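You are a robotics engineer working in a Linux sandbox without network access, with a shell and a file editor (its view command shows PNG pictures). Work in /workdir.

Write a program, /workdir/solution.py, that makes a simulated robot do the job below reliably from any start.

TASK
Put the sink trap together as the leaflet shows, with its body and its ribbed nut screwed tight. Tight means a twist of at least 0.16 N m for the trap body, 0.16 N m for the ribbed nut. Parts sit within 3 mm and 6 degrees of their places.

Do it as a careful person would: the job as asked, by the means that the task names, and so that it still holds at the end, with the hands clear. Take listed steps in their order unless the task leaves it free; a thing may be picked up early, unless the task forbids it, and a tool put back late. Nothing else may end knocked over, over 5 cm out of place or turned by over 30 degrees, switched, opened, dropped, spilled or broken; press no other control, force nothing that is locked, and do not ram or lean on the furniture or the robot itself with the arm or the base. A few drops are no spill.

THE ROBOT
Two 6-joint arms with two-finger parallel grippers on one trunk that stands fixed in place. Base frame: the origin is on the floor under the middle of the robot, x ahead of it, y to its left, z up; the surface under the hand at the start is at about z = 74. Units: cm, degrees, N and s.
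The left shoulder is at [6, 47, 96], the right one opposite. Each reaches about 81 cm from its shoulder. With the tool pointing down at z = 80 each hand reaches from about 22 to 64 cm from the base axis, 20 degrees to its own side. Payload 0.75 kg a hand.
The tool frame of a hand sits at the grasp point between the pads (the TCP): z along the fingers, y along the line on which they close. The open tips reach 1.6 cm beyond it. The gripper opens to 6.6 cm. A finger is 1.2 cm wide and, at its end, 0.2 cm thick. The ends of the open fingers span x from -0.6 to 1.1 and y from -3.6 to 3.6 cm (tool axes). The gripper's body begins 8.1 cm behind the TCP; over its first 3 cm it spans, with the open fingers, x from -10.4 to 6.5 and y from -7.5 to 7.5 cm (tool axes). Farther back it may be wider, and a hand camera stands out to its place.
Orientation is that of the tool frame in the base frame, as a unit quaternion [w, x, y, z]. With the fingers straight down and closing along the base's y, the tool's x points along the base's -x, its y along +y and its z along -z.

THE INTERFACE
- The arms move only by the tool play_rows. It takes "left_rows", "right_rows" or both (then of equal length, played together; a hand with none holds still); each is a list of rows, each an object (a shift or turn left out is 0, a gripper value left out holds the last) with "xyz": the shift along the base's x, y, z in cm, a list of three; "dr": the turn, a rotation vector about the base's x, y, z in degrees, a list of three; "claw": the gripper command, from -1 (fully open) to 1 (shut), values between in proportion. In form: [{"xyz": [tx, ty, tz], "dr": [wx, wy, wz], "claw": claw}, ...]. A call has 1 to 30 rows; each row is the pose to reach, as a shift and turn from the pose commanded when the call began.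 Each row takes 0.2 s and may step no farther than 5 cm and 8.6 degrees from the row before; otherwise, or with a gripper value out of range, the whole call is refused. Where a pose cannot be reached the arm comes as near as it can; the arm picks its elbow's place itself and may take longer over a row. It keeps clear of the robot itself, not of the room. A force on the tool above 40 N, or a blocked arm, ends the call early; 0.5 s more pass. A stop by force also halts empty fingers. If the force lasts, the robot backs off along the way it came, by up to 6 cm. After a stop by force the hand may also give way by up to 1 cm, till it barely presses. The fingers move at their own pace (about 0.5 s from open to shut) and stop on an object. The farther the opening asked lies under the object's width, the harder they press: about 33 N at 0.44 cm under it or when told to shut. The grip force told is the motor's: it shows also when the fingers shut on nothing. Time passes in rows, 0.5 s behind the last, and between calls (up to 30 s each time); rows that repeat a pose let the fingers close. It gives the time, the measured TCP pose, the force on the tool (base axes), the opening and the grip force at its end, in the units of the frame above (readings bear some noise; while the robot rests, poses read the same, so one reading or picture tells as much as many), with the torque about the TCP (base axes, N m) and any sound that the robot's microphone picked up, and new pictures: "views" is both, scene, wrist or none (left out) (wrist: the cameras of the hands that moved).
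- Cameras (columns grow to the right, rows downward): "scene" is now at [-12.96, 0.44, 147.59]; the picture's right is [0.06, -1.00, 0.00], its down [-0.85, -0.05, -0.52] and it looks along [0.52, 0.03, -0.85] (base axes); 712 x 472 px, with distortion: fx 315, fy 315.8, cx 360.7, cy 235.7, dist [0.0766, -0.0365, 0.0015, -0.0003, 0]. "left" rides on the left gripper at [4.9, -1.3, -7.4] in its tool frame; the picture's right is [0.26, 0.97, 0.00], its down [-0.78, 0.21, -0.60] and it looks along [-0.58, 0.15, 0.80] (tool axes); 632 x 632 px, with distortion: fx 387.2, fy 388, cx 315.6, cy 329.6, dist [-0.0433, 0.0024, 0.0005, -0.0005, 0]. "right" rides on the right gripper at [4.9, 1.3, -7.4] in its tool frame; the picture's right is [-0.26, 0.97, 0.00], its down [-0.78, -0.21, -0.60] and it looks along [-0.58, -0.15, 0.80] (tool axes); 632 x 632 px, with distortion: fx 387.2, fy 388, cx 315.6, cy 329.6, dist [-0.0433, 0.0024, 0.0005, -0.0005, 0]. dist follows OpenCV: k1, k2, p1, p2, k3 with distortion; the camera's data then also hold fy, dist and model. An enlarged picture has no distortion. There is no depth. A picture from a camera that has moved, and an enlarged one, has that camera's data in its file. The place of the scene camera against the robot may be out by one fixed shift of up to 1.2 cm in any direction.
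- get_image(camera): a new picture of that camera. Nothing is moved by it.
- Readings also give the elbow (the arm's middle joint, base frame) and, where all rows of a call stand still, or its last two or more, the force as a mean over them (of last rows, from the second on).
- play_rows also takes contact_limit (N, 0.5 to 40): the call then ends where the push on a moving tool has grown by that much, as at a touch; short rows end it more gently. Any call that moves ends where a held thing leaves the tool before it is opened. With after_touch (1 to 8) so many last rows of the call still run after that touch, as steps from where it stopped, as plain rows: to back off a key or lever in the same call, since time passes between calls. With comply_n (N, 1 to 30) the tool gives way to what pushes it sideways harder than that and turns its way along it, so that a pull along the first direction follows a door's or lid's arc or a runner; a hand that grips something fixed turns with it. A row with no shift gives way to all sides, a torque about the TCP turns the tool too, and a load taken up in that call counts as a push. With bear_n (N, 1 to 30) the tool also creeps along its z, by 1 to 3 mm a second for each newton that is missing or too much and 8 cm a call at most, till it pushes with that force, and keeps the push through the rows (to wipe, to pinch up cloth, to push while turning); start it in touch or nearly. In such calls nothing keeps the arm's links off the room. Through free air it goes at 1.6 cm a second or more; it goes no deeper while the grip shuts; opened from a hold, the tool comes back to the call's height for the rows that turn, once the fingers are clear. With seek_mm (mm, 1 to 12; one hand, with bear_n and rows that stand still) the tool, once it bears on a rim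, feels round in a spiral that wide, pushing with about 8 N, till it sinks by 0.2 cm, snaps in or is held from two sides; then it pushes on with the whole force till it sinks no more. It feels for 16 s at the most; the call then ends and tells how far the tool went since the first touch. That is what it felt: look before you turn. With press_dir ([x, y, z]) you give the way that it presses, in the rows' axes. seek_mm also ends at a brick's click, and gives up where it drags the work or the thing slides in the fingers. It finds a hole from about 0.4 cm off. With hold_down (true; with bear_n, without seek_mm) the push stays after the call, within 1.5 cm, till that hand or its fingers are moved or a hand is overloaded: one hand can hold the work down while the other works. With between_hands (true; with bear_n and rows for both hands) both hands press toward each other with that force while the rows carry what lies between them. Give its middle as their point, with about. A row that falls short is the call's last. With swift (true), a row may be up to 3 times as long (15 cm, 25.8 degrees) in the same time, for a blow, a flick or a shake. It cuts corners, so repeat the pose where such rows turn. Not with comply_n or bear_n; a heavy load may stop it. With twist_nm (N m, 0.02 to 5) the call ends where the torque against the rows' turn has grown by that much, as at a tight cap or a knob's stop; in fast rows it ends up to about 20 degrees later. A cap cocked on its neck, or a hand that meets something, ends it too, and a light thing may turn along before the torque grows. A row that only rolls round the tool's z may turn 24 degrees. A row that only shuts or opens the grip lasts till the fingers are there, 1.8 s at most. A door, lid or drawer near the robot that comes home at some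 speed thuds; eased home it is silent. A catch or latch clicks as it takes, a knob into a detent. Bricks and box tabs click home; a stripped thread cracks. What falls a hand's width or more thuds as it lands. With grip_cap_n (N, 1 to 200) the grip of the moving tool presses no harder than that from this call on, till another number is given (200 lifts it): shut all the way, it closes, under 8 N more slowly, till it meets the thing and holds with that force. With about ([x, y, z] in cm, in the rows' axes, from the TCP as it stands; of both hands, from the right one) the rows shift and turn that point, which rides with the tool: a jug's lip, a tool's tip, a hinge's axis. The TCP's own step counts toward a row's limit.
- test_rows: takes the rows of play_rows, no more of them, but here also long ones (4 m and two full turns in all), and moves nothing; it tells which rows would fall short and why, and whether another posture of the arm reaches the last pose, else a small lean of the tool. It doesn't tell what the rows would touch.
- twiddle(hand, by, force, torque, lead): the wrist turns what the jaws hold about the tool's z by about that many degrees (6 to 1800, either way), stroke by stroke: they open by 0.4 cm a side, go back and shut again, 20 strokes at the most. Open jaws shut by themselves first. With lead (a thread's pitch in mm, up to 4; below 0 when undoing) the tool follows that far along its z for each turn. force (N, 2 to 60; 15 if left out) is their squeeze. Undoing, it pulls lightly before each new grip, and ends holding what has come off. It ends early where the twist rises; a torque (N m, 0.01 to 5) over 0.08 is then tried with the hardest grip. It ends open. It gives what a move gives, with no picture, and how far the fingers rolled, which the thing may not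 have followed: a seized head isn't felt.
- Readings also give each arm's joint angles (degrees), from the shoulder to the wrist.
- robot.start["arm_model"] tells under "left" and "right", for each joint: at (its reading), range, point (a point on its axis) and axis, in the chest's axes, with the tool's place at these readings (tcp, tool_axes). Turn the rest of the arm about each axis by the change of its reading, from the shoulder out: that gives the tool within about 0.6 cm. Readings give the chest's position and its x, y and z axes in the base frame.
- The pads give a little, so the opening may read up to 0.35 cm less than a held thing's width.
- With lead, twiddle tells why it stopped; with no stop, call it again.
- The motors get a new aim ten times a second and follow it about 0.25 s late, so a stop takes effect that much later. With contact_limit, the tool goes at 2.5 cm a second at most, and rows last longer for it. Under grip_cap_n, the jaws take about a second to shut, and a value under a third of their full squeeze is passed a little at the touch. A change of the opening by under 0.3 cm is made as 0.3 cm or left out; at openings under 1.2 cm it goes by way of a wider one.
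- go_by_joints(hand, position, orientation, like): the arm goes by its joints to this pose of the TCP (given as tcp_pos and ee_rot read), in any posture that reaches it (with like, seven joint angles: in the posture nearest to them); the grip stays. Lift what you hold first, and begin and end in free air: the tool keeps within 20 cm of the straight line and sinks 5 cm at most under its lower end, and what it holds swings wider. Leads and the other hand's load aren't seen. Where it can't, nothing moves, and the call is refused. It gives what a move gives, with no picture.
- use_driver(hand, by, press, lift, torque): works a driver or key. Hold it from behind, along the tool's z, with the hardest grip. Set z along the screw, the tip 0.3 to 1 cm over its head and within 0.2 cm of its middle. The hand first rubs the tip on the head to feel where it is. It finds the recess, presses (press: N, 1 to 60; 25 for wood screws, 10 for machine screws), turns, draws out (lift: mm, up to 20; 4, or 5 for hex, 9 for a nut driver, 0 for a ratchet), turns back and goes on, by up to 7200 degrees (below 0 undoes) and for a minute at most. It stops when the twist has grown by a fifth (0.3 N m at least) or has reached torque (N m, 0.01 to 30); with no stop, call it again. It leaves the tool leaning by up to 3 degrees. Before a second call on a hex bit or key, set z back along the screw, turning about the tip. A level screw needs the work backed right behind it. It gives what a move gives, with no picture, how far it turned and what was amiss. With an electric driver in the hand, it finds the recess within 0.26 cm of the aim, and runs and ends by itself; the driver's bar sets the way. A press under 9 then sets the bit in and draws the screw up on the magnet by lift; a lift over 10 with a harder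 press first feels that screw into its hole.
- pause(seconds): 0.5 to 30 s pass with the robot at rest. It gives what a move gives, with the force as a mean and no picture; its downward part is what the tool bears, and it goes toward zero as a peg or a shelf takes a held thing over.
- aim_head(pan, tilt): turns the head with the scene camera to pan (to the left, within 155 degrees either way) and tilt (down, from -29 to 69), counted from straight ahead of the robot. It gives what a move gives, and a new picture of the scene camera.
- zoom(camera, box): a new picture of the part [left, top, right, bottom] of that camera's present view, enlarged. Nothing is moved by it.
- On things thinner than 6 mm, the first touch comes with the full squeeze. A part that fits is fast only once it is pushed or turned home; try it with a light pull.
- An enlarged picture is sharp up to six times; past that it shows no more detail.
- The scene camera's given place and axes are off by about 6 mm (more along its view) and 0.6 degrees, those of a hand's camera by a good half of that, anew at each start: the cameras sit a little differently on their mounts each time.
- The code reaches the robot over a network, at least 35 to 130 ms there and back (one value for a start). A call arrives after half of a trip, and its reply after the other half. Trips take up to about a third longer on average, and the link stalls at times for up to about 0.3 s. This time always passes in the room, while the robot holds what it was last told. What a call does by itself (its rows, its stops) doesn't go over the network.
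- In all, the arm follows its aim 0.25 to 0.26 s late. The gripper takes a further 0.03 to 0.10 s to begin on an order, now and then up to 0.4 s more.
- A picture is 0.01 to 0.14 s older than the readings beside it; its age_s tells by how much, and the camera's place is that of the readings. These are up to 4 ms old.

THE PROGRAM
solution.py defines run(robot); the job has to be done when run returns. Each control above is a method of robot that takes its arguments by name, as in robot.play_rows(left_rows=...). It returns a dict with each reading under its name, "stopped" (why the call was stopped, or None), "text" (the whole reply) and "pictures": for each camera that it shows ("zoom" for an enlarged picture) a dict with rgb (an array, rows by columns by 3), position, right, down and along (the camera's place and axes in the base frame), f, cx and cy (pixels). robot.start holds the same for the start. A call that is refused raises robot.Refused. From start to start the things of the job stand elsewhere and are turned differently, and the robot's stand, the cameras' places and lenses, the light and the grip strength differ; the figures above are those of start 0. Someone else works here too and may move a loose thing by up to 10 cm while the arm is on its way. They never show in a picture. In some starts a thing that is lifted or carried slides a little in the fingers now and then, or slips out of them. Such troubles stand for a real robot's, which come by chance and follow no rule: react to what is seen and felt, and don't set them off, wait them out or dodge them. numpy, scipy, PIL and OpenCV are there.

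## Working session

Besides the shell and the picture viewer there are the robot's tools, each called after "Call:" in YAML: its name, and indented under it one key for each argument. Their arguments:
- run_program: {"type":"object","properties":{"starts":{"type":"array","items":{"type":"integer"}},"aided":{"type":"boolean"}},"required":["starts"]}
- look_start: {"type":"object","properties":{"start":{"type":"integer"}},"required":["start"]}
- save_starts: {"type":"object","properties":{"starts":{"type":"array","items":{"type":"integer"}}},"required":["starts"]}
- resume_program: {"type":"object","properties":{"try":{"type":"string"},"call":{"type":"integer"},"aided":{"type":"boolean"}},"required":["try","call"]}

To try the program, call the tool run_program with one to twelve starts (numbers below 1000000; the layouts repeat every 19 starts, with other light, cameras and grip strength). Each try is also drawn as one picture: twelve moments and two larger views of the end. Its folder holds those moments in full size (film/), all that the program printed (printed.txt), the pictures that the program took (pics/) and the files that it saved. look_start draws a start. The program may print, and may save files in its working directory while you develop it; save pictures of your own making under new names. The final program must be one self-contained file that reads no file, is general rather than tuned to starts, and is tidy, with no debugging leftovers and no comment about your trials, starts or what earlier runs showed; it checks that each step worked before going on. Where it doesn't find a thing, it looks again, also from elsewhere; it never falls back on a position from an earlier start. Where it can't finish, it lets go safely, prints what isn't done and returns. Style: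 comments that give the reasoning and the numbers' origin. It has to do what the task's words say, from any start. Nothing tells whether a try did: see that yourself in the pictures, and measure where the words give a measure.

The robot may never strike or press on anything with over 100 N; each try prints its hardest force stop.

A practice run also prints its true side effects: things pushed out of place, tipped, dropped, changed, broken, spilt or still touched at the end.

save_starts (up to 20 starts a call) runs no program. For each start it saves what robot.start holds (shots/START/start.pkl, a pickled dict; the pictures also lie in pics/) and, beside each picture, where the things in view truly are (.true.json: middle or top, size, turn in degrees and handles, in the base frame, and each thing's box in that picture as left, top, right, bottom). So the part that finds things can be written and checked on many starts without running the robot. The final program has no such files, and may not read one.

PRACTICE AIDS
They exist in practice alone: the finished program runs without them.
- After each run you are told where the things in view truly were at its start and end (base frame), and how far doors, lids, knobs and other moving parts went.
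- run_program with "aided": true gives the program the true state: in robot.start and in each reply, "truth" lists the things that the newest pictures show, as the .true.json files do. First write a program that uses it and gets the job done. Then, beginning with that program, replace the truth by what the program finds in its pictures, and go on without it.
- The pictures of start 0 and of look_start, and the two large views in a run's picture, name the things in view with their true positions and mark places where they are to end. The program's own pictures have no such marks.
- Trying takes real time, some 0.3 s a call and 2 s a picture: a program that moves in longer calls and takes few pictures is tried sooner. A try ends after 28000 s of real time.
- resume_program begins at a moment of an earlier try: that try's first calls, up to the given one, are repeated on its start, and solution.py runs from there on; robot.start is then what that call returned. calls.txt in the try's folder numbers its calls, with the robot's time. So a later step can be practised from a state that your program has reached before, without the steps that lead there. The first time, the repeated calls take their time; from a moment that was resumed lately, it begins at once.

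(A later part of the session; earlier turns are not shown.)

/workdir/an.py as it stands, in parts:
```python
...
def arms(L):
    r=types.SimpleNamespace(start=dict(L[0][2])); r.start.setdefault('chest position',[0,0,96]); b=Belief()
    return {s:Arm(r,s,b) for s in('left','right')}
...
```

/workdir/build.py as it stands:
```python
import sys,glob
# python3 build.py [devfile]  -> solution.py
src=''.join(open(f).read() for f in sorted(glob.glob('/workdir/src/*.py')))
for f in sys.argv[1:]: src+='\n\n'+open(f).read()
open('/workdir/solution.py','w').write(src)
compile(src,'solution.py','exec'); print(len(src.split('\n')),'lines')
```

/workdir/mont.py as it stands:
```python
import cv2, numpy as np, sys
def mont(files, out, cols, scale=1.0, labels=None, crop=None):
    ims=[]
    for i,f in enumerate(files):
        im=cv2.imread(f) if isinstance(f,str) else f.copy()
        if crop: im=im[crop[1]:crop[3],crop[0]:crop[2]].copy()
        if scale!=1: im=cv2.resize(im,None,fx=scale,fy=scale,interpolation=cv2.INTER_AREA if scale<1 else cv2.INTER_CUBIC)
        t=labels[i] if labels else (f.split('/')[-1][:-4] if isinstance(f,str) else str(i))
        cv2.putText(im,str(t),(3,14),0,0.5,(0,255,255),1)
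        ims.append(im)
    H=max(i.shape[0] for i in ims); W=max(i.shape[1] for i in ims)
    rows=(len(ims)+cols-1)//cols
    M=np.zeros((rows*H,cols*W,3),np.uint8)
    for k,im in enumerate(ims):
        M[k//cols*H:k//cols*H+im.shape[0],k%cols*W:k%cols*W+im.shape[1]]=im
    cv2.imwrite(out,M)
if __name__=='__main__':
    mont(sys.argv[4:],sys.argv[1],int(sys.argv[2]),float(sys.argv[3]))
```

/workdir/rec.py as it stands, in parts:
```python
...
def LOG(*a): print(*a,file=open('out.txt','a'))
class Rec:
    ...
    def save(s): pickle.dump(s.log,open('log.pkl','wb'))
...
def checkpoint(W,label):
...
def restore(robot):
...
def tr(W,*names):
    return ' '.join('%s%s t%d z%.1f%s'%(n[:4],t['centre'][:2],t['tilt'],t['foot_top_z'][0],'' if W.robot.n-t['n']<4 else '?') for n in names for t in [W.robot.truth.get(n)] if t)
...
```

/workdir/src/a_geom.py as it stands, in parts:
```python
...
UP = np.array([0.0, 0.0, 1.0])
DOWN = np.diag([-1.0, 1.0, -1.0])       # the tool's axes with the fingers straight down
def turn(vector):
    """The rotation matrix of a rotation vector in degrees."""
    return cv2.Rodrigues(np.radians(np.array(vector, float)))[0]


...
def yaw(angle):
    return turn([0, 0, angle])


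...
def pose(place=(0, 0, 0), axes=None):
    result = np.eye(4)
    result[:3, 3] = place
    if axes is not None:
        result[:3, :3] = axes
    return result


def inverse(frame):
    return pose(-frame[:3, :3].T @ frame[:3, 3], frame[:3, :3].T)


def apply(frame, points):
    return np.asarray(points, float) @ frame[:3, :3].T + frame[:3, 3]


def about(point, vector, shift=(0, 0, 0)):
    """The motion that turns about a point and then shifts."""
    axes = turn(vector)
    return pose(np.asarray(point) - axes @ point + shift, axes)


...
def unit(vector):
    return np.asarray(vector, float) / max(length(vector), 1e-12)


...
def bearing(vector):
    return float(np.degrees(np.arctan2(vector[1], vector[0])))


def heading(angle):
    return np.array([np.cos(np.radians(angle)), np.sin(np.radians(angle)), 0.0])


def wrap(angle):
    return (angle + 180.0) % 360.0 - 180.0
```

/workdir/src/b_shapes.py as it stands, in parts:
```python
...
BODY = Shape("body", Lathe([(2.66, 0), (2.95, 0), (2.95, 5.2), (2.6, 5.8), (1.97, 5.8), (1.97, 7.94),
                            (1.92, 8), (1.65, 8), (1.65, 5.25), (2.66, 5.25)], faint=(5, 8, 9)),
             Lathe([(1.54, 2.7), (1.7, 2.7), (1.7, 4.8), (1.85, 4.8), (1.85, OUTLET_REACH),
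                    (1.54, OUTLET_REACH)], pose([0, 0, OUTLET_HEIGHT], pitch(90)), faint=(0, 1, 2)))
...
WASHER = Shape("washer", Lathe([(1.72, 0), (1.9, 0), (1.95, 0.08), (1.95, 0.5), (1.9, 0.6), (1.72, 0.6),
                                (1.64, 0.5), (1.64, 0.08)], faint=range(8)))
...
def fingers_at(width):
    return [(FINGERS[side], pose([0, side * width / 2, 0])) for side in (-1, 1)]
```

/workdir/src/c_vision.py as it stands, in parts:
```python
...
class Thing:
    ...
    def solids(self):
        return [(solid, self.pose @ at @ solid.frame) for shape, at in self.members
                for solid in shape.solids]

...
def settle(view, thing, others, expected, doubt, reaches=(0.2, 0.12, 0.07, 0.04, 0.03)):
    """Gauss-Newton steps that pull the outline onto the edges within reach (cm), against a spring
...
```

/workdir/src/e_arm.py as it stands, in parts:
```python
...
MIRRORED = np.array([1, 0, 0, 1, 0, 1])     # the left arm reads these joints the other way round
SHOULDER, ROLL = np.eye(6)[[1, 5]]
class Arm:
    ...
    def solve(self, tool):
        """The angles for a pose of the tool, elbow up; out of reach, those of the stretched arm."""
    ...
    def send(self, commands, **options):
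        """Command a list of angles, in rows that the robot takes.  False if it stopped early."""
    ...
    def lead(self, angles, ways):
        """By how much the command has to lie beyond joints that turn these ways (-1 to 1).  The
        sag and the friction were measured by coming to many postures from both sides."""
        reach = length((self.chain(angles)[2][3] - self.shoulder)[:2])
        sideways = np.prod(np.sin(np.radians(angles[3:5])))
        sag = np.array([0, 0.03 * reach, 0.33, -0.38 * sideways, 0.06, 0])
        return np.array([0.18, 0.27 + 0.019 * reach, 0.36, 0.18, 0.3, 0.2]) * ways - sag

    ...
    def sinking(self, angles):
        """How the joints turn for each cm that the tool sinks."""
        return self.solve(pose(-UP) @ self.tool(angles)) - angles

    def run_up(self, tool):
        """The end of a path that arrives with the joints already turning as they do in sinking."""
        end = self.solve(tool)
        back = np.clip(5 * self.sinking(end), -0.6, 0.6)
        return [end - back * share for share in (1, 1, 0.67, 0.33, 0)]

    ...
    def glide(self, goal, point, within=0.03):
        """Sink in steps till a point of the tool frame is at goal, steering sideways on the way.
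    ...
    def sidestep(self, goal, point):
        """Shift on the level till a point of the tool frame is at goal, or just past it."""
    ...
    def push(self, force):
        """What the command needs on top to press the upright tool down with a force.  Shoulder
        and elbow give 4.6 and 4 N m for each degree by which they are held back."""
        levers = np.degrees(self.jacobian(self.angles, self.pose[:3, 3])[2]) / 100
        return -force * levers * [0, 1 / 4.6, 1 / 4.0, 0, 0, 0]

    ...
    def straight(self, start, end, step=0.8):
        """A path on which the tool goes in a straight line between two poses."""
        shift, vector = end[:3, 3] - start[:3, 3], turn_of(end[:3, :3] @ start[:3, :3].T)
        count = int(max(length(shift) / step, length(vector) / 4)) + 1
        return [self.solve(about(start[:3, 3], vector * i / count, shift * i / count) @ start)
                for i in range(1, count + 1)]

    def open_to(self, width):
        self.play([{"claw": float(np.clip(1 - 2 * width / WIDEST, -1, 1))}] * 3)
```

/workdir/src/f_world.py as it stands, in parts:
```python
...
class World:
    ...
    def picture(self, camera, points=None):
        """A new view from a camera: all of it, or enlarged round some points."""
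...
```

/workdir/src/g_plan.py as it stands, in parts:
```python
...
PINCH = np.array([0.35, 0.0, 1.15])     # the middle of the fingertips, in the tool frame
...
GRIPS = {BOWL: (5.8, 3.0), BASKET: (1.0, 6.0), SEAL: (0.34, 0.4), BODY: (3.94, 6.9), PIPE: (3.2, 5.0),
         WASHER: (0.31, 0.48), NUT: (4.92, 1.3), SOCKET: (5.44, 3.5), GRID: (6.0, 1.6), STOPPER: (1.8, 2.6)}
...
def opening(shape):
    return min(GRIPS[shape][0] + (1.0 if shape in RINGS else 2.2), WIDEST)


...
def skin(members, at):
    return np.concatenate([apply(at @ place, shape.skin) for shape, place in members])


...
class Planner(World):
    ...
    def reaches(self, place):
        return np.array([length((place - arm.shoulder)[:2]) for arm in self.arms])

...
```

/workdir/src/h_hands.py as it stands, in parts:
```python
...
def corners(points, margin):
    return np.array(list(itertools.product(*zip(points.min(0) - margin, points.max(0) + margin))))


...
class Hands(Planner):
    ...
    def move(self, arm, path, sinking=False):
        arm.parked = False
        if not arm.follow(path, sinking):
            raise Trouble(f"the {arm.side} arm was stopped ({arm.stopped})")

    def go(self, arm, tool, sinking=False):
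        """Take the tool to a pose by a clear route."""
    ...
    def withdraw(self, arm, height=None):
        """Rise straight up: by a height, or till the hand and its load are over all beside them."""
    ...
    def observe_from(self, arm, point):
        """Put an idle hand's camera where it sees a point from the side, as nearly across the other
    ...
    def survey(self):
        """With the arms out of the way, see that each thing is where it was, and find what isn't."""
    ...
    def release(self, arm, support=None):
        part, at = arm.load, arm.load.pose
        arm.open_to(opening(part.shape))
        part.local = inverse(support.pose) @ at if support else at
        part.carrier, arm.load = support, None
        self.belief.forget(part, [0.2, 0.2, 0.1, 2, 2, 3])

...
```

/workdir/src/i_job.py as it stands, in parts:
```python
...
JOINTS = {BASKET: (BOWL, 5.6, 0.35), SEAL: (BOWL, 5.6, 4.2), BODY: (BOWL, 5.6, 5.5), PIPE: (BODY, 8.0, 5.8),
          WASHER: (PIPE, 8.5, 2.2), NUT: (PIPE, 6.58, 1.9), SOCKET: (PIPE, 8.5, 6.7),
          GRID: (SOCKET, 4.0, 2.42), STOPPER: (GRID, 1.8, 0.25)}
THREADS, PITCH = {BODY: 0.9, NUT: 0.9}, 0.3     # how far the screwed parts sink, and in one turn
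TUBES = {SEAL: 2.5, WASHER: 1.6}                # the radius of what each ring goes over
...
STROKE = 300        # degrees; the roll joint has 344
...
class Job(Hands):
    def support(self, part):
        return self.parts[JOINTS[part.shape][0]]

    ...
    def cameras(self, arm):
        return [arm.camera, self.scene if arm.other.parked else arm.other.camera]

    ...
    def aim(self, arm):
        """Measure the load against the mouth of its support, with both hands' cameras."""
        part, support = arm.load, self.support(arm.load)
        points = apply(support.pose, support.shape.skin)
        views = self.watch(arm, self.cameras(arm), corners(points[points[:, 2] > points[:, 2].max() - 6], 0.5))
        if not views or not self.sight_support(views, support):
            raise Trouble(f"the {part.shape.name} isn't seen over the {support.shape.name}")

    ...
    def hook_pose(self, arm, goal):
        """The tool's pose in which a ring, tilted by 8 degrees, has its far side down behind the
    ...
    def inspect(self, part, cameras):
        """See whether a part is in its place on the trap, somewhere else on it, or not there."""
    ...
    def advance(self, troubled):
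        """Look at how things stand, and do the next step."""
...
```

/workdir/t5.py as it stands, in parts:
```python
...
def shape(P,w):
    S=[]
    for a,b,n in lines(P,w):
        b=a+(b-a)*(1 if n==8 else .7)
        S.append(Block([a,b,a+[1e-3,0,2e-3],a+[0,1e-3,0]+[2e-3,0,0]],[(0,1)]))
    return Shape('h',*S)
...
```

```bash
cd /workdir; ls runs/040_start20/pics | tail -n +150 | head -40 | tr '\n' ' '; sed -n 380,402p runs/040_start20/calls.txt | cut -c1-150; sed -n '/== fit the washer  t 592/,/TROUBLE 399/p' runs/040_start20/out.txt | cut -c1-260; cat p9.py | head -60
```

```text
240_zoom.png 241_zoom.json 241_zoom.png 242_zoom.json 242_zoom.png 243_zoom.json 243_zoom.png 250_zoom.json 250_zoom.png 251_zoom.json 251_zoom.png 269_zoom.json 269_zoom.png 270_zoom.json 270_zoom.png 291_zoom.json 291_zoom.png 292_zoom.json 292_zoom.png 312_zoom.json 312_zoom.png 313_zoom.json 313_zoom.png 347_zoom.json 347_zoom.png 348_zoom.json 348_zoom.png 349_zoom.json 349_zoom.png 350_zoom.json 350_zoom.png 356_zoom.json 356_zoom.png 357_zoom.json 357_zoom.png 358_zoom.json 358_zoom.png 359_zoom.json 359_zoom.png 363_zoom.json 380 623.6 s zoom
381 630.4 s play_rows
382 634.2 s play_rows
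383 634.3 s zoom
384 634.3 s zoom
385 637.1 s play_rows
386 637.2 s zoom
387 637.3 s zoom
388 639.7 s play_rows
389 641.1 s play_rows
390 642.4 s play_rows
391 643.8 s play_rows
392 645.2 s play_rows
393 646.5 s play_rows
394 647.9 s play_rows
395 649.3 s play_rows
396 651.5 s play_rows
397 653.0 s play_rows
398 653.1 s zoom
399 653.2 s zoom
400 657.7 s go_by_joints
401 659.1 s play_rows
402 660.7 s play_rows
== fit the washer  t 592.4 n 361 (call 361)
     m 368 scene bowl + 0.83/21 [-0.07 -0.12  0.  ] rot 0.1 lean 0.2 [39.45 -3.12 74.76]
     m 368 scene washer + 0.63/31 [-0.   -0.01  0.  ] rot 0.1 lean 1.7 [ 29.13 -13.59  75.57]
     m 368 scene nut + 0.79/50 [-0.  0. -0.] rot 0.1 lean 0.2 [ 28.06 -29.61  74.81]
     m 368 scene socket + 0.69/66 [ 0.01 -0.   -0.  ] rot 0.0 lean 0.1 [ 52.1  -27.89  74.85]
     m 368 scene grid + 0.74/52 [ 0.01 -0.   -0.  ] rot 0.1 lean 0.1 [29.68  0.61 74.78]
     m 368 scene stopper + 0.81/35 [ 0. -0.  0.] rot 0.0 lean 0.0 [ 29.97 -20.71  74.77]
  pick washer right cost 0.5 slant 10 q [ 53.  26. 114.  -2.  30.   0.] -> [51. 34. 59. -0. 77.  3.] [39.49 -3.09 94.36] wash[29.5, -13.5] t0 z75.6
     m 371 right washer + 0.92/24 [-0.01 -0.01  0.02] rot 0.5 lean 1.3 [ 29.12 -13.6   75.59]
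     m 373 right washer + 0.92/19 [-0.02  0.01  0.01] rot 0.4 lean 1.0 [ 29.09 -13.59  75.6 ]
    glide 377 True -17,-0,-146(|4) -8,1,-91(12|4) -6,2,-44(1|4) -4,2,-21(4|4) -3,5,-2(5|4)
     m 380 right washer + 0.90/15 [ 0.07 -0.04 -0.15] rot 3.2 lean 0.9 [ 29.16 -13.63  77.44]
  held 380 0.31 lean 0.9 wash[29.6, -13.5] t0 z77.5
     m 384 right washer + 0.88/15 [ 0.    0.   -0.01] rot 0.2 lean 0.1 [39.51 -3.08 95.48]
     m 384 left washer + 0.86/14 [-0.02  0.03  0.02] rot 0.6 lean 0.7 [39.49 -3.05 95.5 ]
     m 384 right pipe + 0.78/20 [-0.   -0.01 -0.02] rot 0.2 lean 0.1 [39.52 -3.1  85.13]
     m 384 left pipe + 0.76/24 [ 0.   -0.01  0.01] rot 0.2 lean 0.1 [39.53 -3.1  85.14]
   aim 384 [ 0.03  0.07 10.41] lean 0.6 wash[39.8, -3.1] t1 z95.5 pipe[39.8, -3.2] t0 z85.2
     m 387 right washer + 0.89/15 [-0.01 -0.    0.01] rot 0.4 lean 7.9 [39.42 -2.98 96.01]
     m 387 left washer + 0.90/16 [-0.01  0.01 -0.01] rot 0.3 lean 8.1 [39.41 -2.97 96.  ]
     m 387 right pipe + 0.77/21 [ 0.02 -0.01 -0.  ] rot 0.0 lean 0.1 [39.53 -3.11 85.13]
     m 387 left pipe + 0.76/24 [0.01 0.   0.  ] rot 0.1 lean 0.2 [39.55 -3.1  85.13]
   aim 387 [ 0.04  0.18 10.86] lean 8.0 wash[39.6, -3.0] t8 z95.6 pipe[39.8, -3.2] t0 z85.2
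    glide 392 True -3,2,-106(|-1) 6,2,-72(-9|4) -0,2,-42(-10|4) -3,3,-30(3|5) -3,4,8(-10|6)
     m 399 right pipe + 0.77/23 [ 0.02 -0.   -0.  ] rot 0.2 lean 0.3 [39.58 -3.11 85.13]
     m 399 left pipe + 0.69/23 [0.02 0.01 0.  ] rot 0.2 lean 0.2 [39.6  -3.09 85.13]
     m 399 right washer + 0.46/14 [-0.06 -0.02 -0.07] rot 0.7 lean 0.8 [39.54 -3.11 87.26]
     m 399 left washer + 0.80/7 [ 0.05  0.05 -0.39] rot 1.8 lean 2.0 [39.59 -3.06 86.87]
     m 399 right washer + 0.52/18 [-0.14  0.15 -0.43] rot 2.6 lean 2.8 [39.42 -2.93 93.41]
     m 399 left washer + 0.61/15 [-0.    0.01 -0.02] rot 8.1 lean 4.9 [39.43 -2.93 93.38]
  inspect 399 washer True False [-0.2   0.01  8.25] lean 4.6 wash[39.7, -3.0] t23 z92.1 pipe[39.8, -3.2] t0 z85.2
  TROUBLE 399 the washer isn't in its place
def probe(robot):
    W,label,_=restore(robot); P=W.parts; part=P[WASHER]; pipe=P[PIPE]; body=P[BODY]
    if label=='pipe':
        W.park(W.arms[0]); W.park(W.arms[1])
        arm,grip,part.want=plan(W,part,pipe.pose@pose(8.6*UP),slants=(0,10,20),liked=8)
        W.pick(part,arm,grip); LOG('width',arm.width); W.rise(arm,1.5); W.look([arm.camera],[part])
        checkpoint(W,'washer held')
    arm=part.holder
    hook(W,arm,pipe,8.5,1.6,1.64)
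    part.local=pose(2.2*UP); W.belief.forget(part,[.05,.05,.1,2,2,2]); W.look([arm.other.camera],[part,pipe]); part.fitted=True
    checkpoint(W,'washer')
```

```bash
cd /workdir; ls runs/040_start20/pics/*.png | awk -F/ '{print $4}' | sort -n | tr '\n' ' ' | cut -c1-2500; echo; grep -n "def hook" -A42 pc.py
```

```text
000_left.png 000_right.png 000_scene.png 001_scene.png 008_scene.png 009_zoom.png 010_zoom.png 011_zoom.png 012_zoom.png 015_left.png 017_left.png 020_left.png 022_left.png 026_right.png 028_right.png 031_right.png 033_right.png 036_scene.png 037_zoom.png 038_zoom.png 039_zoom.png 040_zoom.png 042_zoom.png 043_zoom.png 044_zoom.png 045_zoom.png 049_zoom.png 051_zoom.png 063_zoom.png 066_zoom.png 080_right.png 085_zoom.png 086_zoom.png 087_zoom.png 088_zoom.png 090_zoom.png 091_zoom.png 092_zoom.png 093_zoom.png 097_zoom.png 100_zoom.png 109_zoom.png 113_zoom.png 114_zoom.png 119_zoom.png 120_zoom.png 137_zoom.png 138_zoom.png 143_zoom.png 144_zoom.png 145_zoom.png 146_zoom.png 150_zoom.png 152_zoom.png 161_zoom.png 165_zoom.png 166_zoom.png 168_zoom.png 169_zoom.png 180_zoom.png 181_zoom.png 186_zoom.png 187_zoom.png 188_zoom.png 189_zoom.png 192_zoom.png 194_zoom.png 205_zoom.png 211_zoom.png 212_zoom.png 218_zoom.png 219_zoom.png 233_zoom.png 234_zoom.png 240_zoom.png 241_zoom.png 242_zoom.png 243_zoom.png 250_zoom.png 251_zoom.png 269_zoom.png 270_zoom.png 291_zoom.png 292_zoom.png 312_zoom.png 313_zoom.png 347_zoom.png 348_zoom.png 349_zoom.png 350_zoom.png 356_zoom.png 357_zoom.png 358_zoom.png 359_zoom.png 363_zoom.png 365_zoom.png 376_zoom.png 381_zoom.png 382_zoom.png 388_zoom.png 389_zoom.png 401_zoom.png 402_zoom.png 408_zoom.png 409_zoom.png 410_zoom.png 411_zoom.png 414_zoom.png 416_zoom.png 423_zoom.png 427_zoom.png 428_zoom.png 430_zoom.png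 431_zoom.png 442_zoom.png 443_zoom.png 454_zoom.png 455_zoom.png 456_zoom.png 457_zoom.png 461_zoom.png 462_zoom.png 463_zoom.png 464_zoom.png 471_zoom.png 473_zoom.png 484_zoom.png 487_zoom.png 488_zoom.png 495_zoom.png 496_zoom.png 507_zoom.png 508_zoom.png 513_zoom.png 514_zoom.png 515_zoom.png 516_zoom.png 520_left.png 525_right.png 528_zoom.png 529_zoom.png 530_zoom.png 531_zoom.png 535_zoom.png 536_zoom.png 537_zoom.png 538_zoom.png 543_zoom.png 544_zoom.png 545_zoom.png 546_zoom.png 552_zoom.png 554_zoom.png 565_zoom.png 568_zoom.png 569_zoom.png 575_zoom.png 576_zoom.png 588_zoom.png 589_zoom.png 595_zoom.png 596_zoom.png 597_zoom.png 598_zoom.png 601_left.png 606_right.png 609_zoom.png 610_zoom.png 611_zoom.png 612_zoom.png 617_zoom.png 618_zoom.png 619_zoom.png 620_zoom.png 624_zoom.png 625_zoom.png 626_zoom.png 627_zoom.png 633_right.png 639_left.png 642_zoom.png 643_zoom.png 644_zoom.png 645_zoom.png 649_zoom.png 650_zoom.png 651_zoom.png 652_zoom.png 656_zoom.png 657_zoom.png 658_zoom.png 659_

29:def hooked(W,arm,support,top,tube,inner,tilt=8,over=.15):
30-    """tool pose + far point (tool frame) + pull direction"""
31-    ring=arm.load; out=heading(bearing(apply(support.pose,top*UP)-arm.shoulder)); ac=np.cross(UP,out)
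32-    near=apply(inverse(ring.local),PINCH)*[1,1,0]; near=unit(near)
33-    way=ac*np.sign(ac@(ring.want[:3,:3]@near))
34-    axes=turn(-tilt*np.cross(UP,way))@yaw(bearing(way)-bearing(near))
35-    far=apply(ring.local,-inner*near)
36-    T=pose(axes=axes)@inverse(ring.local)
37-    tips=skin(fingers_at(arm.width),T); C=apply(support.pose,top*UP)
38-    sh=C-tube*way-apply(T,far); sh[2]=C[2]+over-tips[:,2].min()
39-    return pose(sh)@T,far,way
40:def hook(W,arm,support,top,tube,inner,pull=.08,side=0,tilt=8):
41-    ring=arm.load
42-    T,far,way=hooked(W,arm,support,top,tube,inner,tilt); W.go(arm,pose(2*UP-.3*way)@T,sinking=True)
43-    if arm.other.parked: W.observe_from(arm.other,apply(support.pose,top*UP))
44-    pts=apply(support.pose,[(x,y,top+z) for x in(-3.5,3.5) for y in(-3.5,3.5) for z in(-5,3)])
45-    W.look([arm.camera,arm.other.camera],[ring,support],pts)
46-    T,far,way=hooked(W,arm,support,top,tube,inner,tilt); T=pose(side*np.cross(UP,way))@T
47-    arm.follow(arm.run_up(pose(1.3*UP-.3*way)@T),sinking=True)
48-    arm.glide(apply(T,far)-.3*way+.05*UP,far,within=.08)
49-    arm.sidestep(apply(T,far)+pull*way,far)
50-    W.look([arm.camera,arm.other.camera],[ring,support],pts)
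51-    rel=apply(ring.pose,inverse(ring.local)[:3,:3]@far+inverse(ring.local)[:3,3])-apply(support.pose,top*UP)
52-    LOG('hooked: far edge along',rel@way+tube,'side',rel@np.cross(UP,way),'z',rel[2],'lean',lean(ring.pose),tr(W,ring.shape.name),tr(W,support.shape.name))
53-    W.release(arm,support); snap(W,arm.other.camera,pts); W.rise(arm,3); snap(W,arm.other.camera,pts); snap(W,arm.camera,pts)
54-    LOG(tr(W,ring.shape.name),tr(W,support.shape.name))
55-
56-def plan_lying(W,part,target):
57-    best=(np.inf,); sh=part.shape; up=part.pose[2,:3]; s0=bearing(up)
58-    for arm in W.arms:
59-        room=Room(W,arm,[part]); room2=Room(W,arm,[p for p in W.parts.values() if p.fitted or p is part])
60-        for slant in (25,35,45,55,65,75,90):
61-          for sg in (1,-1):
62-            ch=[(abs(slant-45)/20+abs(d)/15,part.pose@grip_pose(sh,s0+d+(0 if sg<0 else 180),sg*slant),s0+d+(0 if sg<0 else 180)) for d in (0,-10,10,-20,20)]
63-            c1=room.best(ch,opening(sh))
64-            if c1[0]>=best[0]: continue
65-            c2=room2.best([(0,target@grip_pose(sh,s,sg*slant),s) for s in range(0,360,15)],opening(sh))
66-            LOG(arm.side,sg*slant,c1[0],c2[0])
67-            if c1[0]+c2[0]<best[0]: best=(c1[0]+c2[0],arm,grip_pose(sh,c1[2],sg*slant),target@pose(axes=yaw(c2[2]-c1[2])),sg*slant,c1[2],c2[2])
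68-    LOG('plan',part.shape.name,best[0],best[1].side,best[4:]); return best[1:4]
69-def aligned(part,support,want,z):
70-    """the part's pose on the support's axis at height z, keeping the planned spin"""
71-    A=turn(swing(want[:3,2],support.pose[:3,2]))@want[:3,:3]
72-    return pose(apply(support.pose,z*UP),A)
73-def insert(W,arm,support,top,seat,off=(0,0,0),hover=1.5,stop=None,give=.45):
74-    part=arm.load; T=lambda z: pose(off)@aligned(part,support,part.want,z)@inverse(part.local)
75-    W.go(arm,T(top+hover+.5),sinking=True)
76-    if arm.other.parked: W.observe_from(arm.other,apply(support.pose,top*UP))
77-    pts=np.r_[corners_of(part,.5),apply(support.pose,[(x,y,top-5) for x in(-3.3,3.3) for y in(-3.3,3.3)])]
78-    W.look([arm.camera,arm.other.camera],[part,support],pts)
79-    arm.follow(arm.run_up(T(top+hover)),sinking=True)
80-    pt=apply(part.local,[0,0,0]); arm.glide(apply(T(top+.25),pt),pt)
81-    W.look([arm.camera,arm.other.camera],[part,support],pts)
82-    rel=inverse(support.pose)@part.pose; LOG('before',part.pose[:3,3]-apply(support.pose,top*UP),'lean',lean(rel))
```

```bash
cd /workdir; p=runs/040_start20/pics; python3 mont.py v/a.png 3 0.75 $p/427_zoom.png $p/428_zoom.png $p/430_zoom.png $p/431_zoom.png $p/442_zoom.png $p/443_zoom.png; ls runs | grep 03[345]; ls runs/034*/pics | tail -12
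```

```text
033_start19
034_start19
035_start19
382_zoom.json
382_zoom.png
383_zoom.json
383_zoom.png
385_zoom.json
385_zoom.png
387_zoom.json
387_zoom.png
388_zoom.json
388_zoom.png
389_zoom.json
389_zoom.png
```

View /workdir/v/a.png

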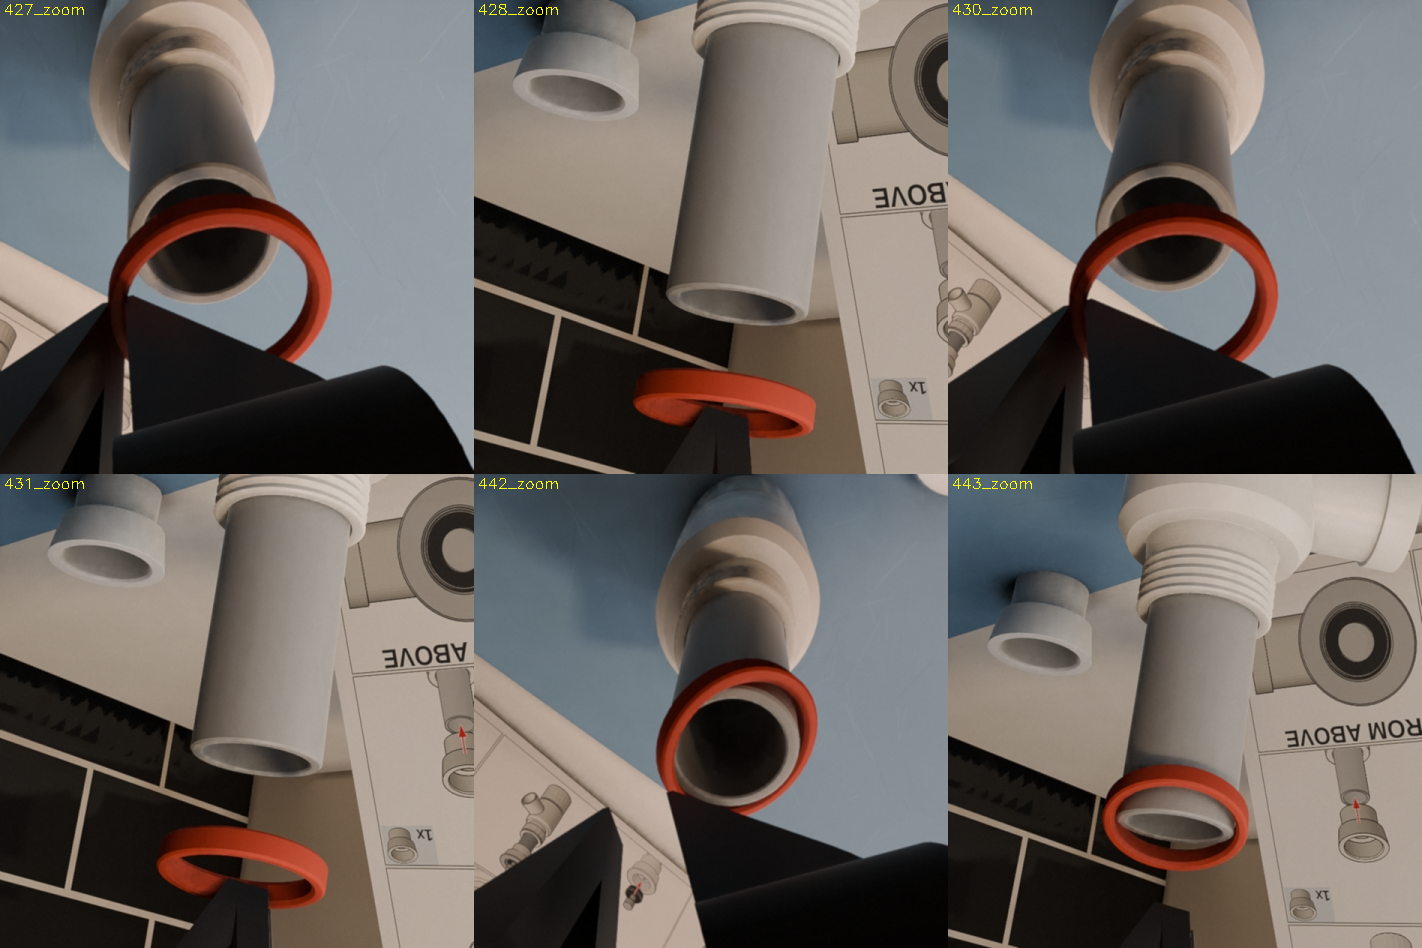

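```bash
cd /workdir
cat > x1.py <<'E'
def rolltorque(job,arm):
    c=[c for _,_,c in job.robot.log if arm.side+'_torque' in c][-1]
    return -np.array(c[arm.side+'_torque'])@arm.read_pose[:3,2]
def twist_test(job):
    part=job.parts[BODY]
    arm = job.arms[np.argmin(job.reaches(part.pose[:3, 3]))]
    tips = PINCH * UP
    def over(height, way=1):
        tool = pose(apply(part.pose, GRIPS[part.shape][1] * UP) + height * UP + tips, DOWN)
        return tool @ pose(axes=yaw(-way * STROKE / 2 - arm.solve(tool)[5] + arm.offset.value[5]))
    arm.open_to(opening(part.shape)); job.go(arm, over(3)); job.observe_from(arm.other, apply(part.pose, part.pivot))
    def yaws():
        T=job.robot.truth; return T['body']['yaw'],T['bowl']['yaw'],wrap(T['body']['yaw']-T['bowl']['yaw']),T['bowl']['centre']
    def grip():
        job.inspect(part, job.cameras(arm)); job.go(arm, over(2), sinking=True); arm.glide(apply(over(0), tips), tips); arm.open_to(0.0)
    def letgo():
        arm.settle(); arm.open_to(opening(part.shape)); job.withdraw(arm,2.6)
    for k in range(4):
        grip(); start=arm.read[5]
        step = STROKE / 5 * (ROLL + PITCH / 360 * arm.sinking(arm.angles))
        arm.send([arm.command + arm.push(18)] * 2)
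        for _ in range(5 if k<3 else 3):
            arm.send([arm.command + step] * 2, twist_nm=0.25)
        angle = arm.read[5] - start
        part.local = part.local @ pose(-angle / 360 * PITCH * UP, yaw(-angle))
        if k<3: letgo()
    job.picture(arm.other.camera); LOG('before seat',yaws(),arm.read[5])
    checkpoint(job,'near seat')
    for _ in range(14):
        ok=arm.send([arm.command + 6*ROLL] * 2); job.picture(arm.other.camera) if rolltorque(job,arm)>0.09 else 0
        LOG(' step %.1f lag %.2f twist %.2f'%(arm.read[5],arm.command[5]-arm.read[5],rolltorque(job,arm)),arm.force,yaws())
    letgo()
    for press in (18,28):
        grip(); LOG('press',press,yaws())
        for rate,limit in ((2,.15),(2,.2),(2,.25),(2,.3),(7,.25),(7,.3),(7,.35),(7,.4),(7,.5)):
            if arm.stopped or limit==.15: arm.send([arm.command + arm.push(press)] * 2)
            a=arm.read[5]; f=arm.force
            ok=arm.send([arm.command + rate*i*ROLL for i in range(1,8 if rate==2 else 6)], twist_nm=limit)
            LOG('  rate',rate,'limit',limit,'stopped' if not ok else 'ran','turned %.1f'%(arm.read[5]-a),'twist %.2f'%rolltorque(job,arm),f,arm.force,arm.stopped)
        job.picture(arm.other.camera); LOG(yaws())
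        letgo()

def new_hook(self,arm,goal):
    ring=arm.load
    def snap(label):
        rim=apply(self.support(ring).pose,JOINTS[ring.shape][1]*UP)
        for c in self.cameras(arm): self.picture(c,corners(rim[None],3))
        T=self.robot.truth; LOG('  snap',self.robot.n,label,'edge',(apply(arm.pose,edge)-rim)@way+TUBES[ring.shape],(apply(arm.pose,edge)-rim)[2],'tips',skin(fingers_at(arm.width),arm.pose)[:,2].min()-rim[2],tr(self,ring.shape.name,'pipe'),T['washer']['foot_top_z'],T['pipe']['foot_top_z'])
    for height in (2.5, 1.3):
        self.aim(arm)
        tool, edge, way = self.hook_pose(arm, goal)
        self.move(arm, arm.straight(arm.pose, pose(height * UP - 0.3 * way) @ tool)[:-1]
                  + arm.run_up(pose(height * UP - 0.3 * way) @ tool), sinking=True)
    free=apply(inverse(ring.local),skin(fingers_at(arm.width),np.eye(4)))[:,2].min()
    LOG('  free',free)
    arm.glide(apply(tool, edge) - 0.3 * way + (0.05+max(free-.1,0)) * UP, edge, within=0.08); snap('down')
    arm.sidestep(apply(tool, edge) + 0.2 * way, edge); snap('snug')
    rim=apply(self.support(ring).pose,JOINTS[ring.shape][1]*UP)
    tilt=np.degrees(np.arcsin(max(0.25-free,0)/(2*TUBES[ring.shape])))
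    end=about(apply(arm.pose,edge),(tilt-8)*np.cross(way,UP))@arm.pose
    end=pose((rim[2]-skin(fingers_at(arm.width),end)[:,2].min())*UP)@end
    self.move(arm,[arm.solve(about(apply(arm.pose,edge),(tilt-8)*np.cross(way,UP)*s,s*(apply(end,edge)-apply(arm.pose,edge)))@arm.pose) for s in np.linspace(0,1,7)[1:]],sinking=True); snap('level %.1f'%tilt)
Job.hook=new_hook
GRIPS[WASHER]=(0.31,0.62)
def run(robot):
    robot=Rec(robot)
    try:
        job=restore(robot)
        if not job.parts[BODY].tight: twist_test(job)
        else: job.advance(False)
    except Exception: LOG(traceback.format_exc()); print(traceback.format_exc()[-600:])
    finally: robot.save()
E
python3 build.py rec.py x1.py
```

```text
2138 lines
```

Call:
resume_program:
  try: "040_start21"
  call: 197
  aided: true

```text
start 21: the program ran to its end; ended at 329 s after 3 calls; force stops 0; side effects: none; picture: runs/041_start21/film.png
truly, at the start (base frame, cm): dirt basket middle [39.8, 22.8, 78.2], turned 151.0 degrees; trap seal middle [34.5, 6.5, 75.8], turned -90.0 degrees; inlet pipe middle [56.2, -3.0, 79.0], turned -78.0 degrees; pipe washer middle [34.5, -23.5, 75.9], turned -90.0 degrees; waste socket middle [42.4, -47.5, 76.8], turned -65.0 degrees; waste grid middle [55.4, -38.7, 75.7], turned 102.0 degrees; waste stopper middle [35.2, -14.9, 76.4], turned -168.0 degrees; trap body middle [56.4, 21.6, 77.4], turned -147.0 degrees; ribbed nut middle [43.8, -38.8, 75.9], turned 164.0 degrees; trap bowl middle [47.0, -8.5, 77.6], turned -90.0 degrees; prep board middle [43.0, -8.5, 74.8], turned -90.0 degrees; leaflet middle [70.8, -16.8, 87.3], turned -91.0 degrees
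truly, at the end (base frame, cm): dirt basket middle [31.5, -4.5, 78.6], turned -18.0 degrees; trap seal middle [31.5, -4.4, 79.2], turned -110.0 degrees; inlet pipe middle [56.2, -3.0, 79.0], turned -78.0 degrees; pipe washer middle [34.5, -23.5, 75.9], turned -90.0 degrees; waste socket middle [42.4, -47.5, 76.8], turned -65.0 degrees; waste grid middle [55.4, -38.7, 75.7], turned 102.0 degrees; waste stopper middle [35.2, -14.9, 76.4], turned -168.0 degrees; trap body middle [32.2, -5.6, 84.3], turned -59.0 degrees; ribbed nut middle [43.8, -38.8, 75.9], turned 164.0 degrees; trap bowl middle [31.5, -4.4, 77.6], turned -74.0 degrees; prep board middle [43.0, -8.5, 74.8], turned -90.0 degrees; leaflet middle [70.8, -16.8, 87.3], turned -91.0 degrees
DY].tight: twist_test(job)
                                  ~~~~~~~~~~^^^^^
  File "solution.py", line 2076, in twist_test
    arm.open_to(opening(part.shape)); job.go(arm, over(3)); job.observe_from(arm.other, apply(part.pose, part.pivot))
                                      ~~~~~~^^^^^^^^^^^^^^
  File "solution.py", line 1411, in go
    self.move(arm, path + end[1:], sinking)
    ~~~~~~~~~^^^^^^^^^^^^^^^^^^^^^^^^^^^^^^
  File "solution.py", line 1402, in move
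    raise Trouble(f"the {arm.side} arm was stopped ({arm.stopped})")
<run_path>.Trouble: the right arm was stopped (it fell short)
```

Call:
resume_program:
  try: "040_start20"
  call: 361
  aided: true

```text
start 20: the program ran to its end; ended at 659 s after 48 calls; force stops 0; side effects: none; picture: runs/042_start20/film.png
truly, at the start (base frame, cm): dirt basket middle [45.5, 9.1, 78.2], turned 125.0 degrees; trap seal middle [29.5, 16.5, 75.8], turned -90.0 degrees; inlet pipe middle [51.0, 40.2, 79.0], turned 58.0 degrees; pipe washer middle [29.5, -13.5, 75.9], turned -90.0 degrees; waste socket middle [52.3, -27.9, 76.8], turned -42.0 degrees; waste grid middle [30.1, 0.6, 75.7], turned -37.0 degrees; waste stopper middle [30.3, -20.6, 76.4], turned 95.0 degrees; trap body middle [49.1, 17.2, 77.4], turned 6.0 degrees; ribbed nut middle [28.4, -29.5, 75.9], turned 14.0 degrees; trap bowl middle [42.0, 1.5, 77.6], turned -90.0 degrees; prep board middle [38.0, 1.5, 74.8], turned -90.0 degrees; leaflet middle [68.3, 0.1, 87.3], turned -98.0 degrees
truly, at the end (base frame, cm): dirt basket middle [39.9, -3.2, 78.6], turned 89.0 degrees; trap seal middle [39.8, -3.1, 79.2], turned -120.0 degrees; inlet pipe middle [39.8, -3.2, 89.4], turned 8.0 degrees; pipe washer middle [40.4, -3.2, 93.4], turned -95.0 degrees; waste socket middle [52.3, -27.9, 76.8], turned -42.0 degrees; waste grid middle [30.1, 0.6, 75.7], turned -37.0 degrees; waste stopper middle [30.3, -20.6, 76.4], turned 95.0 degrees; trap body middle [41.0, -2.3, 83.4], turned 37.0 degrees; ribbed nut middle [28.4, -29.5, 75.9], turned 14.0 degrees; trap bowl middle [39.8, -3.2, 77.6], turned -112.0 degrees; prep board middle [38.0, 1.5, 74.8], turned -90.0 degrees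; leaflet middle [68.3, 0.1, 87.3], turned -98.0 degrees
, in run
    else: job.advance(False)
          ~~~~~~~~~~~^^^^^^^
  File "solution.py", line 2003, in <lambda>
    old=getattr(cls,name); setattr(cls,name,lambda self,*a,**k: f(old,self,*a,**k))
                                                                ~^^^^^^^^^^^^^^^^^
  File "solution.py", line 2050, in _
    try: old(self,troubled)
         ~~~^^^^^^^^^^^^^^^
  File "solution.py", line 1915, in advance
    step(part)
    ~~~~^^^^^^
  File "solution.py", line 1700, in add
    raise Trouble(f"the {part.shape.name} isn't in its place")
<run_path>.Trouble: the washer isn't in its place
```

```bash
cd /workdir; grep -v "^     m .* scene" runs/042_start20/out.txt | cut -c1-220 | head -40; ls runs/042_start20/pics/*.png | awk -F/ '{print $4}' | sort -n | tail -18| tr '\n' ' '
```

```text
== fit the washer  t 593.5 n 362 (call 1)
  pick washer right cost 0.5 slant 10 q [ 53.  26. 114.  -2.  30.  -0.] -> [51. 34. 59. -0. 77.  2.] [39.49 -3.09 94.36] wash[29.5, -13.5] t0 z75.6
     m 372 right washer + 0.93/24 [-0.01 -0.01  0.02] rot 0.5 lean 1.3 [ 29.11 -13.6   75.59]
     m 374 right washer + 0.91/19 [-0.01 -0.    0.01] rot 0.3 lean 1.0 [ 29.1  -13.6   75.59]
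    glide 378 True -22,-2,-131(|3) -10,-3,-84(13|5) -11,-3,-42(5|4) -9,1,-20(7|4) -7,-2,2(5|4)
     m 381 right washer + 0.90/15 [ 0.09 -0.01 -0.09] rot 3.3 lean 2.5 [ 29.15 -13.64  77.49]
  held 381 0.31 lean 2.5 wash[29.6, -13.5] t3 z77.4
     m 385 right washer + 0.88/15 [ 0.   -0.   -0.01] rot 0.4 lean 0.6 [39.46 -3.07 95.28]
     m 385 left washer + 0.85/14 [-0.02  0.03  0.02] rot 0.5 lean 1.0 [39.45 -3.04 95.31]
     m 385 right pipe + 0.79/20 [-0.01 -0.03 -0.02] rot 0.2 lean 0.1 [39.51 -3.11 85.13]
     m 385 left pipe + 0.75/24 [-0.   -0.01  0.01] rot 0.1 lean 0.1 [39.51 -3.12 85.13]
   aim 385 [ 0.04  0.11 10.21] lean 1.0 wash[39.7, -3.1] t1 z95.3 pipe[39.8, -3.2] t0 z85.2
     m 388 right washer + 0.87/15 [-0.   -0.    0.01] rot 0.4 lean 8.1 [39.42 -2.96 95.89]
     m 388 left washer + 0.91/16 [-0.02 -0.   -0.01] rot 0.5 lean 8.2 [39.4  -2.96 95.89]
     m 388 right pipe + 0.78/21 [ 0.01  0.02 -0.01] rot 0.1 lean 0.1 [39.51 -3.1  85.13]
     m 388 left pipe + 0.74/24 [-0.01 -0.01  0.  ] rot 0.1 lean 0.1 [39.51 -3.1  85.13]
   aim 388 [ 0.05  0.16 10.75] lean 8.1 wash[39.7, -3.0] t8 z95.5 pipe[39.8, -3.2] t0 z85.2
  free 0.16323723754710406
    glide 394 True -0,-4,-91(|-1) 4,-5,-70(-11|4) -4,-6,-54(1|4) 2,-4,-22(-6|4) -3,-5,-11(5|4) -4,-1,9(-2|6)
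  snap 396 down edge -0.307475173704298 -0.4049740713843164 tips 0.18230991256184836 wash[39.5, -2.9] t8 z93.1 pipe[39.8, -3.2] t0 z85.2 [93.1, 94.5] [85.2, 93.7]
  snap 402 snug edge 0.2480792388664581 -0.44588307218545253 tips 0.1421056347248566 wash[40.0, -3.2] t7 z93.2 pipe[40.1, -3.3] t3 z85.2 [93.2, 94.5] [85.2, 93.8]
  snap 405 level 1.6 edge 0.30116814028084704 0.09764846655657777 tips 0.33850878866486767 wash[40.2, -3.1] t1 z93.8 pipe[39.8, -3.2] t0 z85.2 [93.8, 94.5] [85.2, 93.7]
     m 409 right pipe + 0.70/23 [ 0.05 -0.02 -0.  ] rot 0.2 lean 0.2 [39.57 -3.12 85.13]
     m 409 left pipe + 0.63/23 [-0.   -0.01  0.  ] rot 0.0 lean 0.2 [39.57 -3.12 85.13]
     m 409 right washer + 0.46/14 [-0.03 -0.   -0.06] rot 0.5 lean 0.8 [39.53 -3.13 87.27]
     m 409 left washer + 0.79/7 [ 0.02  0.06 -0.38] rot 1.8 lean 2.2 [39.55 -3.07 86.89]
     m 409 right washer + 0.56/12 [-0.05 -0.04 -0.46] rot 5.7 lean 6.0 [39.51 -3.13 87.37]
     m 409 left washer + 0.53/12 [ 0.03  0.09 -0.48] rot 4.1 lean 2.8 [39.53 -3.06 86.88]
  inspect 409 washer False False [-0.02  0.03  1.75] lean 2.5 wash[40.4, -3.2] t46 z91.7 pipe[39.8, -3.2] t0 z85.2
  TROUBLE 409 the washer isn't in its place
Traceback (most recent call last):
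  File "solution.py", line 2135, in run
    else: job.advance(False)
          ~~~~~~~~~~~^^^^^^^
  File "solution.py", line 2003, in <lambda>
    old=getattr(cls,name); setattr(cls,name,lambda self,*a,**k: f(old,self,*a,**k))
                                                                ~^^^^^^^^^^^^^^^^^
  File "solution.py", line 2050, in _
    try: old(self,troubled)
         ~~~^^^^^^^^^^^^^^^
411_zoom.png 412_zoom.png 413_zoom.png 416_zoom.png 418_zoom.png 425_zoom.png 429_zoom.png 430_zoom.png 432_zoom.png 433_zoom.png 440_zoom.png 441_zoom.png 446_zoom.png 447_zoom.png 449_zoom.png 450_zoom.png 453_zoom.png 454_zoom.png 
```

```bash
cd /workdir; python3 - <<'E'
s=open('x1.py').read()
a=s.index('def new_hook'); b=s.index('Job.hook=new_hook')
s=s[:a]+'''TILT=14; END=2; HF=0.22; PULL=0.2
def rock(self, point, vector, drop):
    start=self.pose
    path=np.array([self.solve(about(apply(start,point),vector*s,-drop*s*UP)@start) for s in np.linspace(0,1,21)[1:]])-self.angles
    nudge=(self.lead(self.read,np.sign(path[-1]))-self.lead(self.read,0))*MIRRORED
    LOG('  rock',path[-1],nudge)
    self.send([*(self.command+path+nudge),self.command+path[-1]+nudge,self.command+path[-1]])
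def hook_pose(self, arm, goal):
        ring = arm.load
        rim = apply(self.support(ring).pose, JOINTS[ring.shape][1] * UP)
        pinched = unit(apply(inverse(ring.local), PINCH) * [1, 1, 0])
        way = np.cross(UP, heading(bearing(rim - arm.shoulder)))
        way *= np.sign(way @ goal[:3, :3] @ pinched)
        tool = pose(axes=turn(TILT * np.cross(way, UP)) @ yaw(bearing(way) - bearing(pinched))) @ inverse(ring.local)
        edge = apply(ring.local, -ring.shape.solids[0].start[:, 0].min() * pinched)
        shift = rim - TUBES[ring.shape] * way - apply(tool, edge) - HF*UP
        return pose(shift) @ tool, edge, way
def new_hook(self,arm,goal):
    ring=arm.load
    def snap(label):
        rim=apply(self.support(ring).pose,JOINTS[ring.shape][1]*UP)
        for c in self.cameras(arm): self.picture(c,corners(rim[None],3))
        T=self.robot.truth; LOG('  snap',self.robot.n,label,'edge %.2f side %.2f z %.2f tips %.2f'%((apply(arm.pose,edge)-rim)@way+TUBES[ring.shape],(apply(arm.pose,edge)-rim)@np.cross(UP,way),(apply(arm.pose,edge)-rim)[2],skin(fingers_at(arm.width),arm.pose)[:,2].min()-rim[2]),tr(self,ring.shape.name,'pipe'))
    for height in (2.5, 1.3):
        self.aim(arm)
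        tool, edge, way = hook_pose(self,arm, goal)
        self.move(arm, arm.straight(arm.pose, pose(height * UP - 0.25 * way) @ tool)[:-1]
                  + arm.run_up(pose(height * UP - 0.25 * way) @ tool), sinking=True)
    free=apply(inverse(ring.local),skin(fingers_at(arm.width),np.eye(4)))[:,2].min()
    LOG('  free',free)
    arm.glide(apply(tool, edge) - 0.25 * way, edge, within=0.08); snap('down')
    arm.sidestep(apply(tool, edge) + PULL * way, edge); snap('snug')
    rim=apply(self.support(ring).pose,JOINTS[ring.shape][1]*UP)
    vector=(END-TILT)*np.cross(way,UP)
    end=about(apply(arm.pose,edge),vector)@arm.pose
    rock(arm,edge,vector,skin(fingers_at(arm.width),end)[:,2].min()-rim[2]); snap('level')
'''+s[b:]
s=s.replace("    part=job.parts[BODY]\n    arm =","    part=job.parts[BODY]; job.survey()\n    arm =")
s=s.replace("(0.31,0.62)","(0.31,0.7)").replace("; print(traceback.format_exc()[-600:])","; print(traceback.format_exc()[-100:])")
open('x1.py','w').write(s)
E
python3 build.py rec.py x1.py
```

```text
2154 lines
```

Call:
resume_program:
  try: "040_start21"
  call: 197
  aided: true

```text
start 21: the program ran to its end; ended at 629 s after 182 calls; force stops 0; side effects: none; picture: runs/043_start21/film.png
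truly, at the start (base frame, cm): dirt basket middle [39.8, 22.8, 78.2], turned 151.0 degrees; trap seal middle [34.5, 6.5, 75.8], turned -90.0 degrees; inlet pipe middle [56.2, -3.0, 79.0], turned -78.0 degrees; pipe washer middle [34.5, -23.5, 75.9], turned -90.0 degrees; waste socket middle [42.4, -47.5, 76.8], turned -65.0 degrees; waste grid middle [55.4, -38.7, 75.7], turned 102.0 degrees; waste stopper middle [35.2, -14.9, 76.4], turned -168.0 degrees; trap body middle [56.4, 21.6, 77.4], turned -147.0 degrees; ribbed nut middle [43.8, -38.8, 75.9], turned 164.0 degrees; trap bowl middle [47.0, -8.5, 77.6], turned -90.0 degrees; prep board middle [43.0, -8.5, 74.8], turned -90.0 degrees; leaflet middle [70.8, -16.8, 87.3], turned -91.0 degrees
truly, at the end (base frame, cm): dirt basket middle [30.1, -7.1, 78.6], turned 13.0 degrees; trap seal middle [30.1, -7.1, 79.2], turned -81.0 degrees; inlet pipe middle [56.2, -3.0, 79.0], turned -78.0 degrees; pipe washer middle [34.5, -23.5, 75.9], turned -90.0 degrees; waste socket middle [42.4, -47.5, 76.8], turned -65.0 degrees; waste grid middle [55.4, -38.7, 75.7], turned 102.0 degrees; waste stopper middle [35.2, -14.9, 76.4], turned -168.0 degrees; trap body middle [30.7, -8.4, 83.4], turned -61.0 degrees; ribbed nut middle [43.8, -38.8, 75.9], turned 164.0 degrees; trap bowl middle [30.0, -7.1, 77.6], turned -44.0 degrees; prep board middle [43.0, -8.5, 74.8], turned -90.0 degrees; leaflet middle [70.8, -16.8, 87.3], turned -91.0 degrees
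```

Call:
resume_program:
  try: "040_start20"
  call: 361
  aided: true

```text
start 20: the program ran to its end; ended at 658 s after 45 calls; force stops 0; side effects: none; picture: runs/044_start20/film.png
truly, at the start (base frame, cm): dirt basket middle [45.5, 9.1, 78.2], turned 125.0 degrees; trap seal middle [29.5, 16.5, 75.8], turned -90.0 degrees; inlet pipe middle [51.0, 40.2, 79.0], turned 58.0 degrees; pipe washer middle [29.5, -13.5, 75.9], turned -90.0 degrees; waste socket middle [52.3, -27.9, 76.8], turned -42.0 degrees; waste grid middle [30.1, 0.6, 75.7], turned -37.0 degrees; waste stopper middle [30.3, -20.6, 76.4], turned 95.0 degrees; trap body middle [49.1, 17.2, 77.4], turned 6.0 degrees; ribbed nut middle [28.4, -29.5, 75.9], turned 14.0 degrees; trap bowl middle [42.0, 1.5, 77.6], turned -90.0 degrees; prep board middle [38.0, 1.5, 74.8], turned -90.0 degrees; leaflet middle [68.3, 0.1, 87.3], turned -98.0 degrees
truly, at the end (base frame, cm): trap seal middle [39.8, -3.1, 79.2], turned -120.0 degrees; inlet pipe middle [39.8, -3.1, 89.4], turned 9.0 degrees; pipe washer middle [39.8, -3.1, 87.7], turned -96.0 degrees; waste socket middle [52.3, -27.9, 76.8], turned -42.0 degrees; waste grid middle [30.1, 0.6, 75.7], turned -37.0 degrees; waste stopper middle [30.3, -20.6, 76.4], turned 95.0 degrees; trap body middle [40.9, -2.3, 83.4], turned 37.0 degrees; ribbed nut middle [28.4, -29.5, 75.9], turned 14.0 degrees; trap bowl middle [39.8, -3.2, 77.6], turned -112.0 degrees; prep board middle [38.0, 1.5, 74.8], turned -90.0 degrees; leaflet middle [68.3, 0.1, 87.3], turned -98.0 degrees
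```

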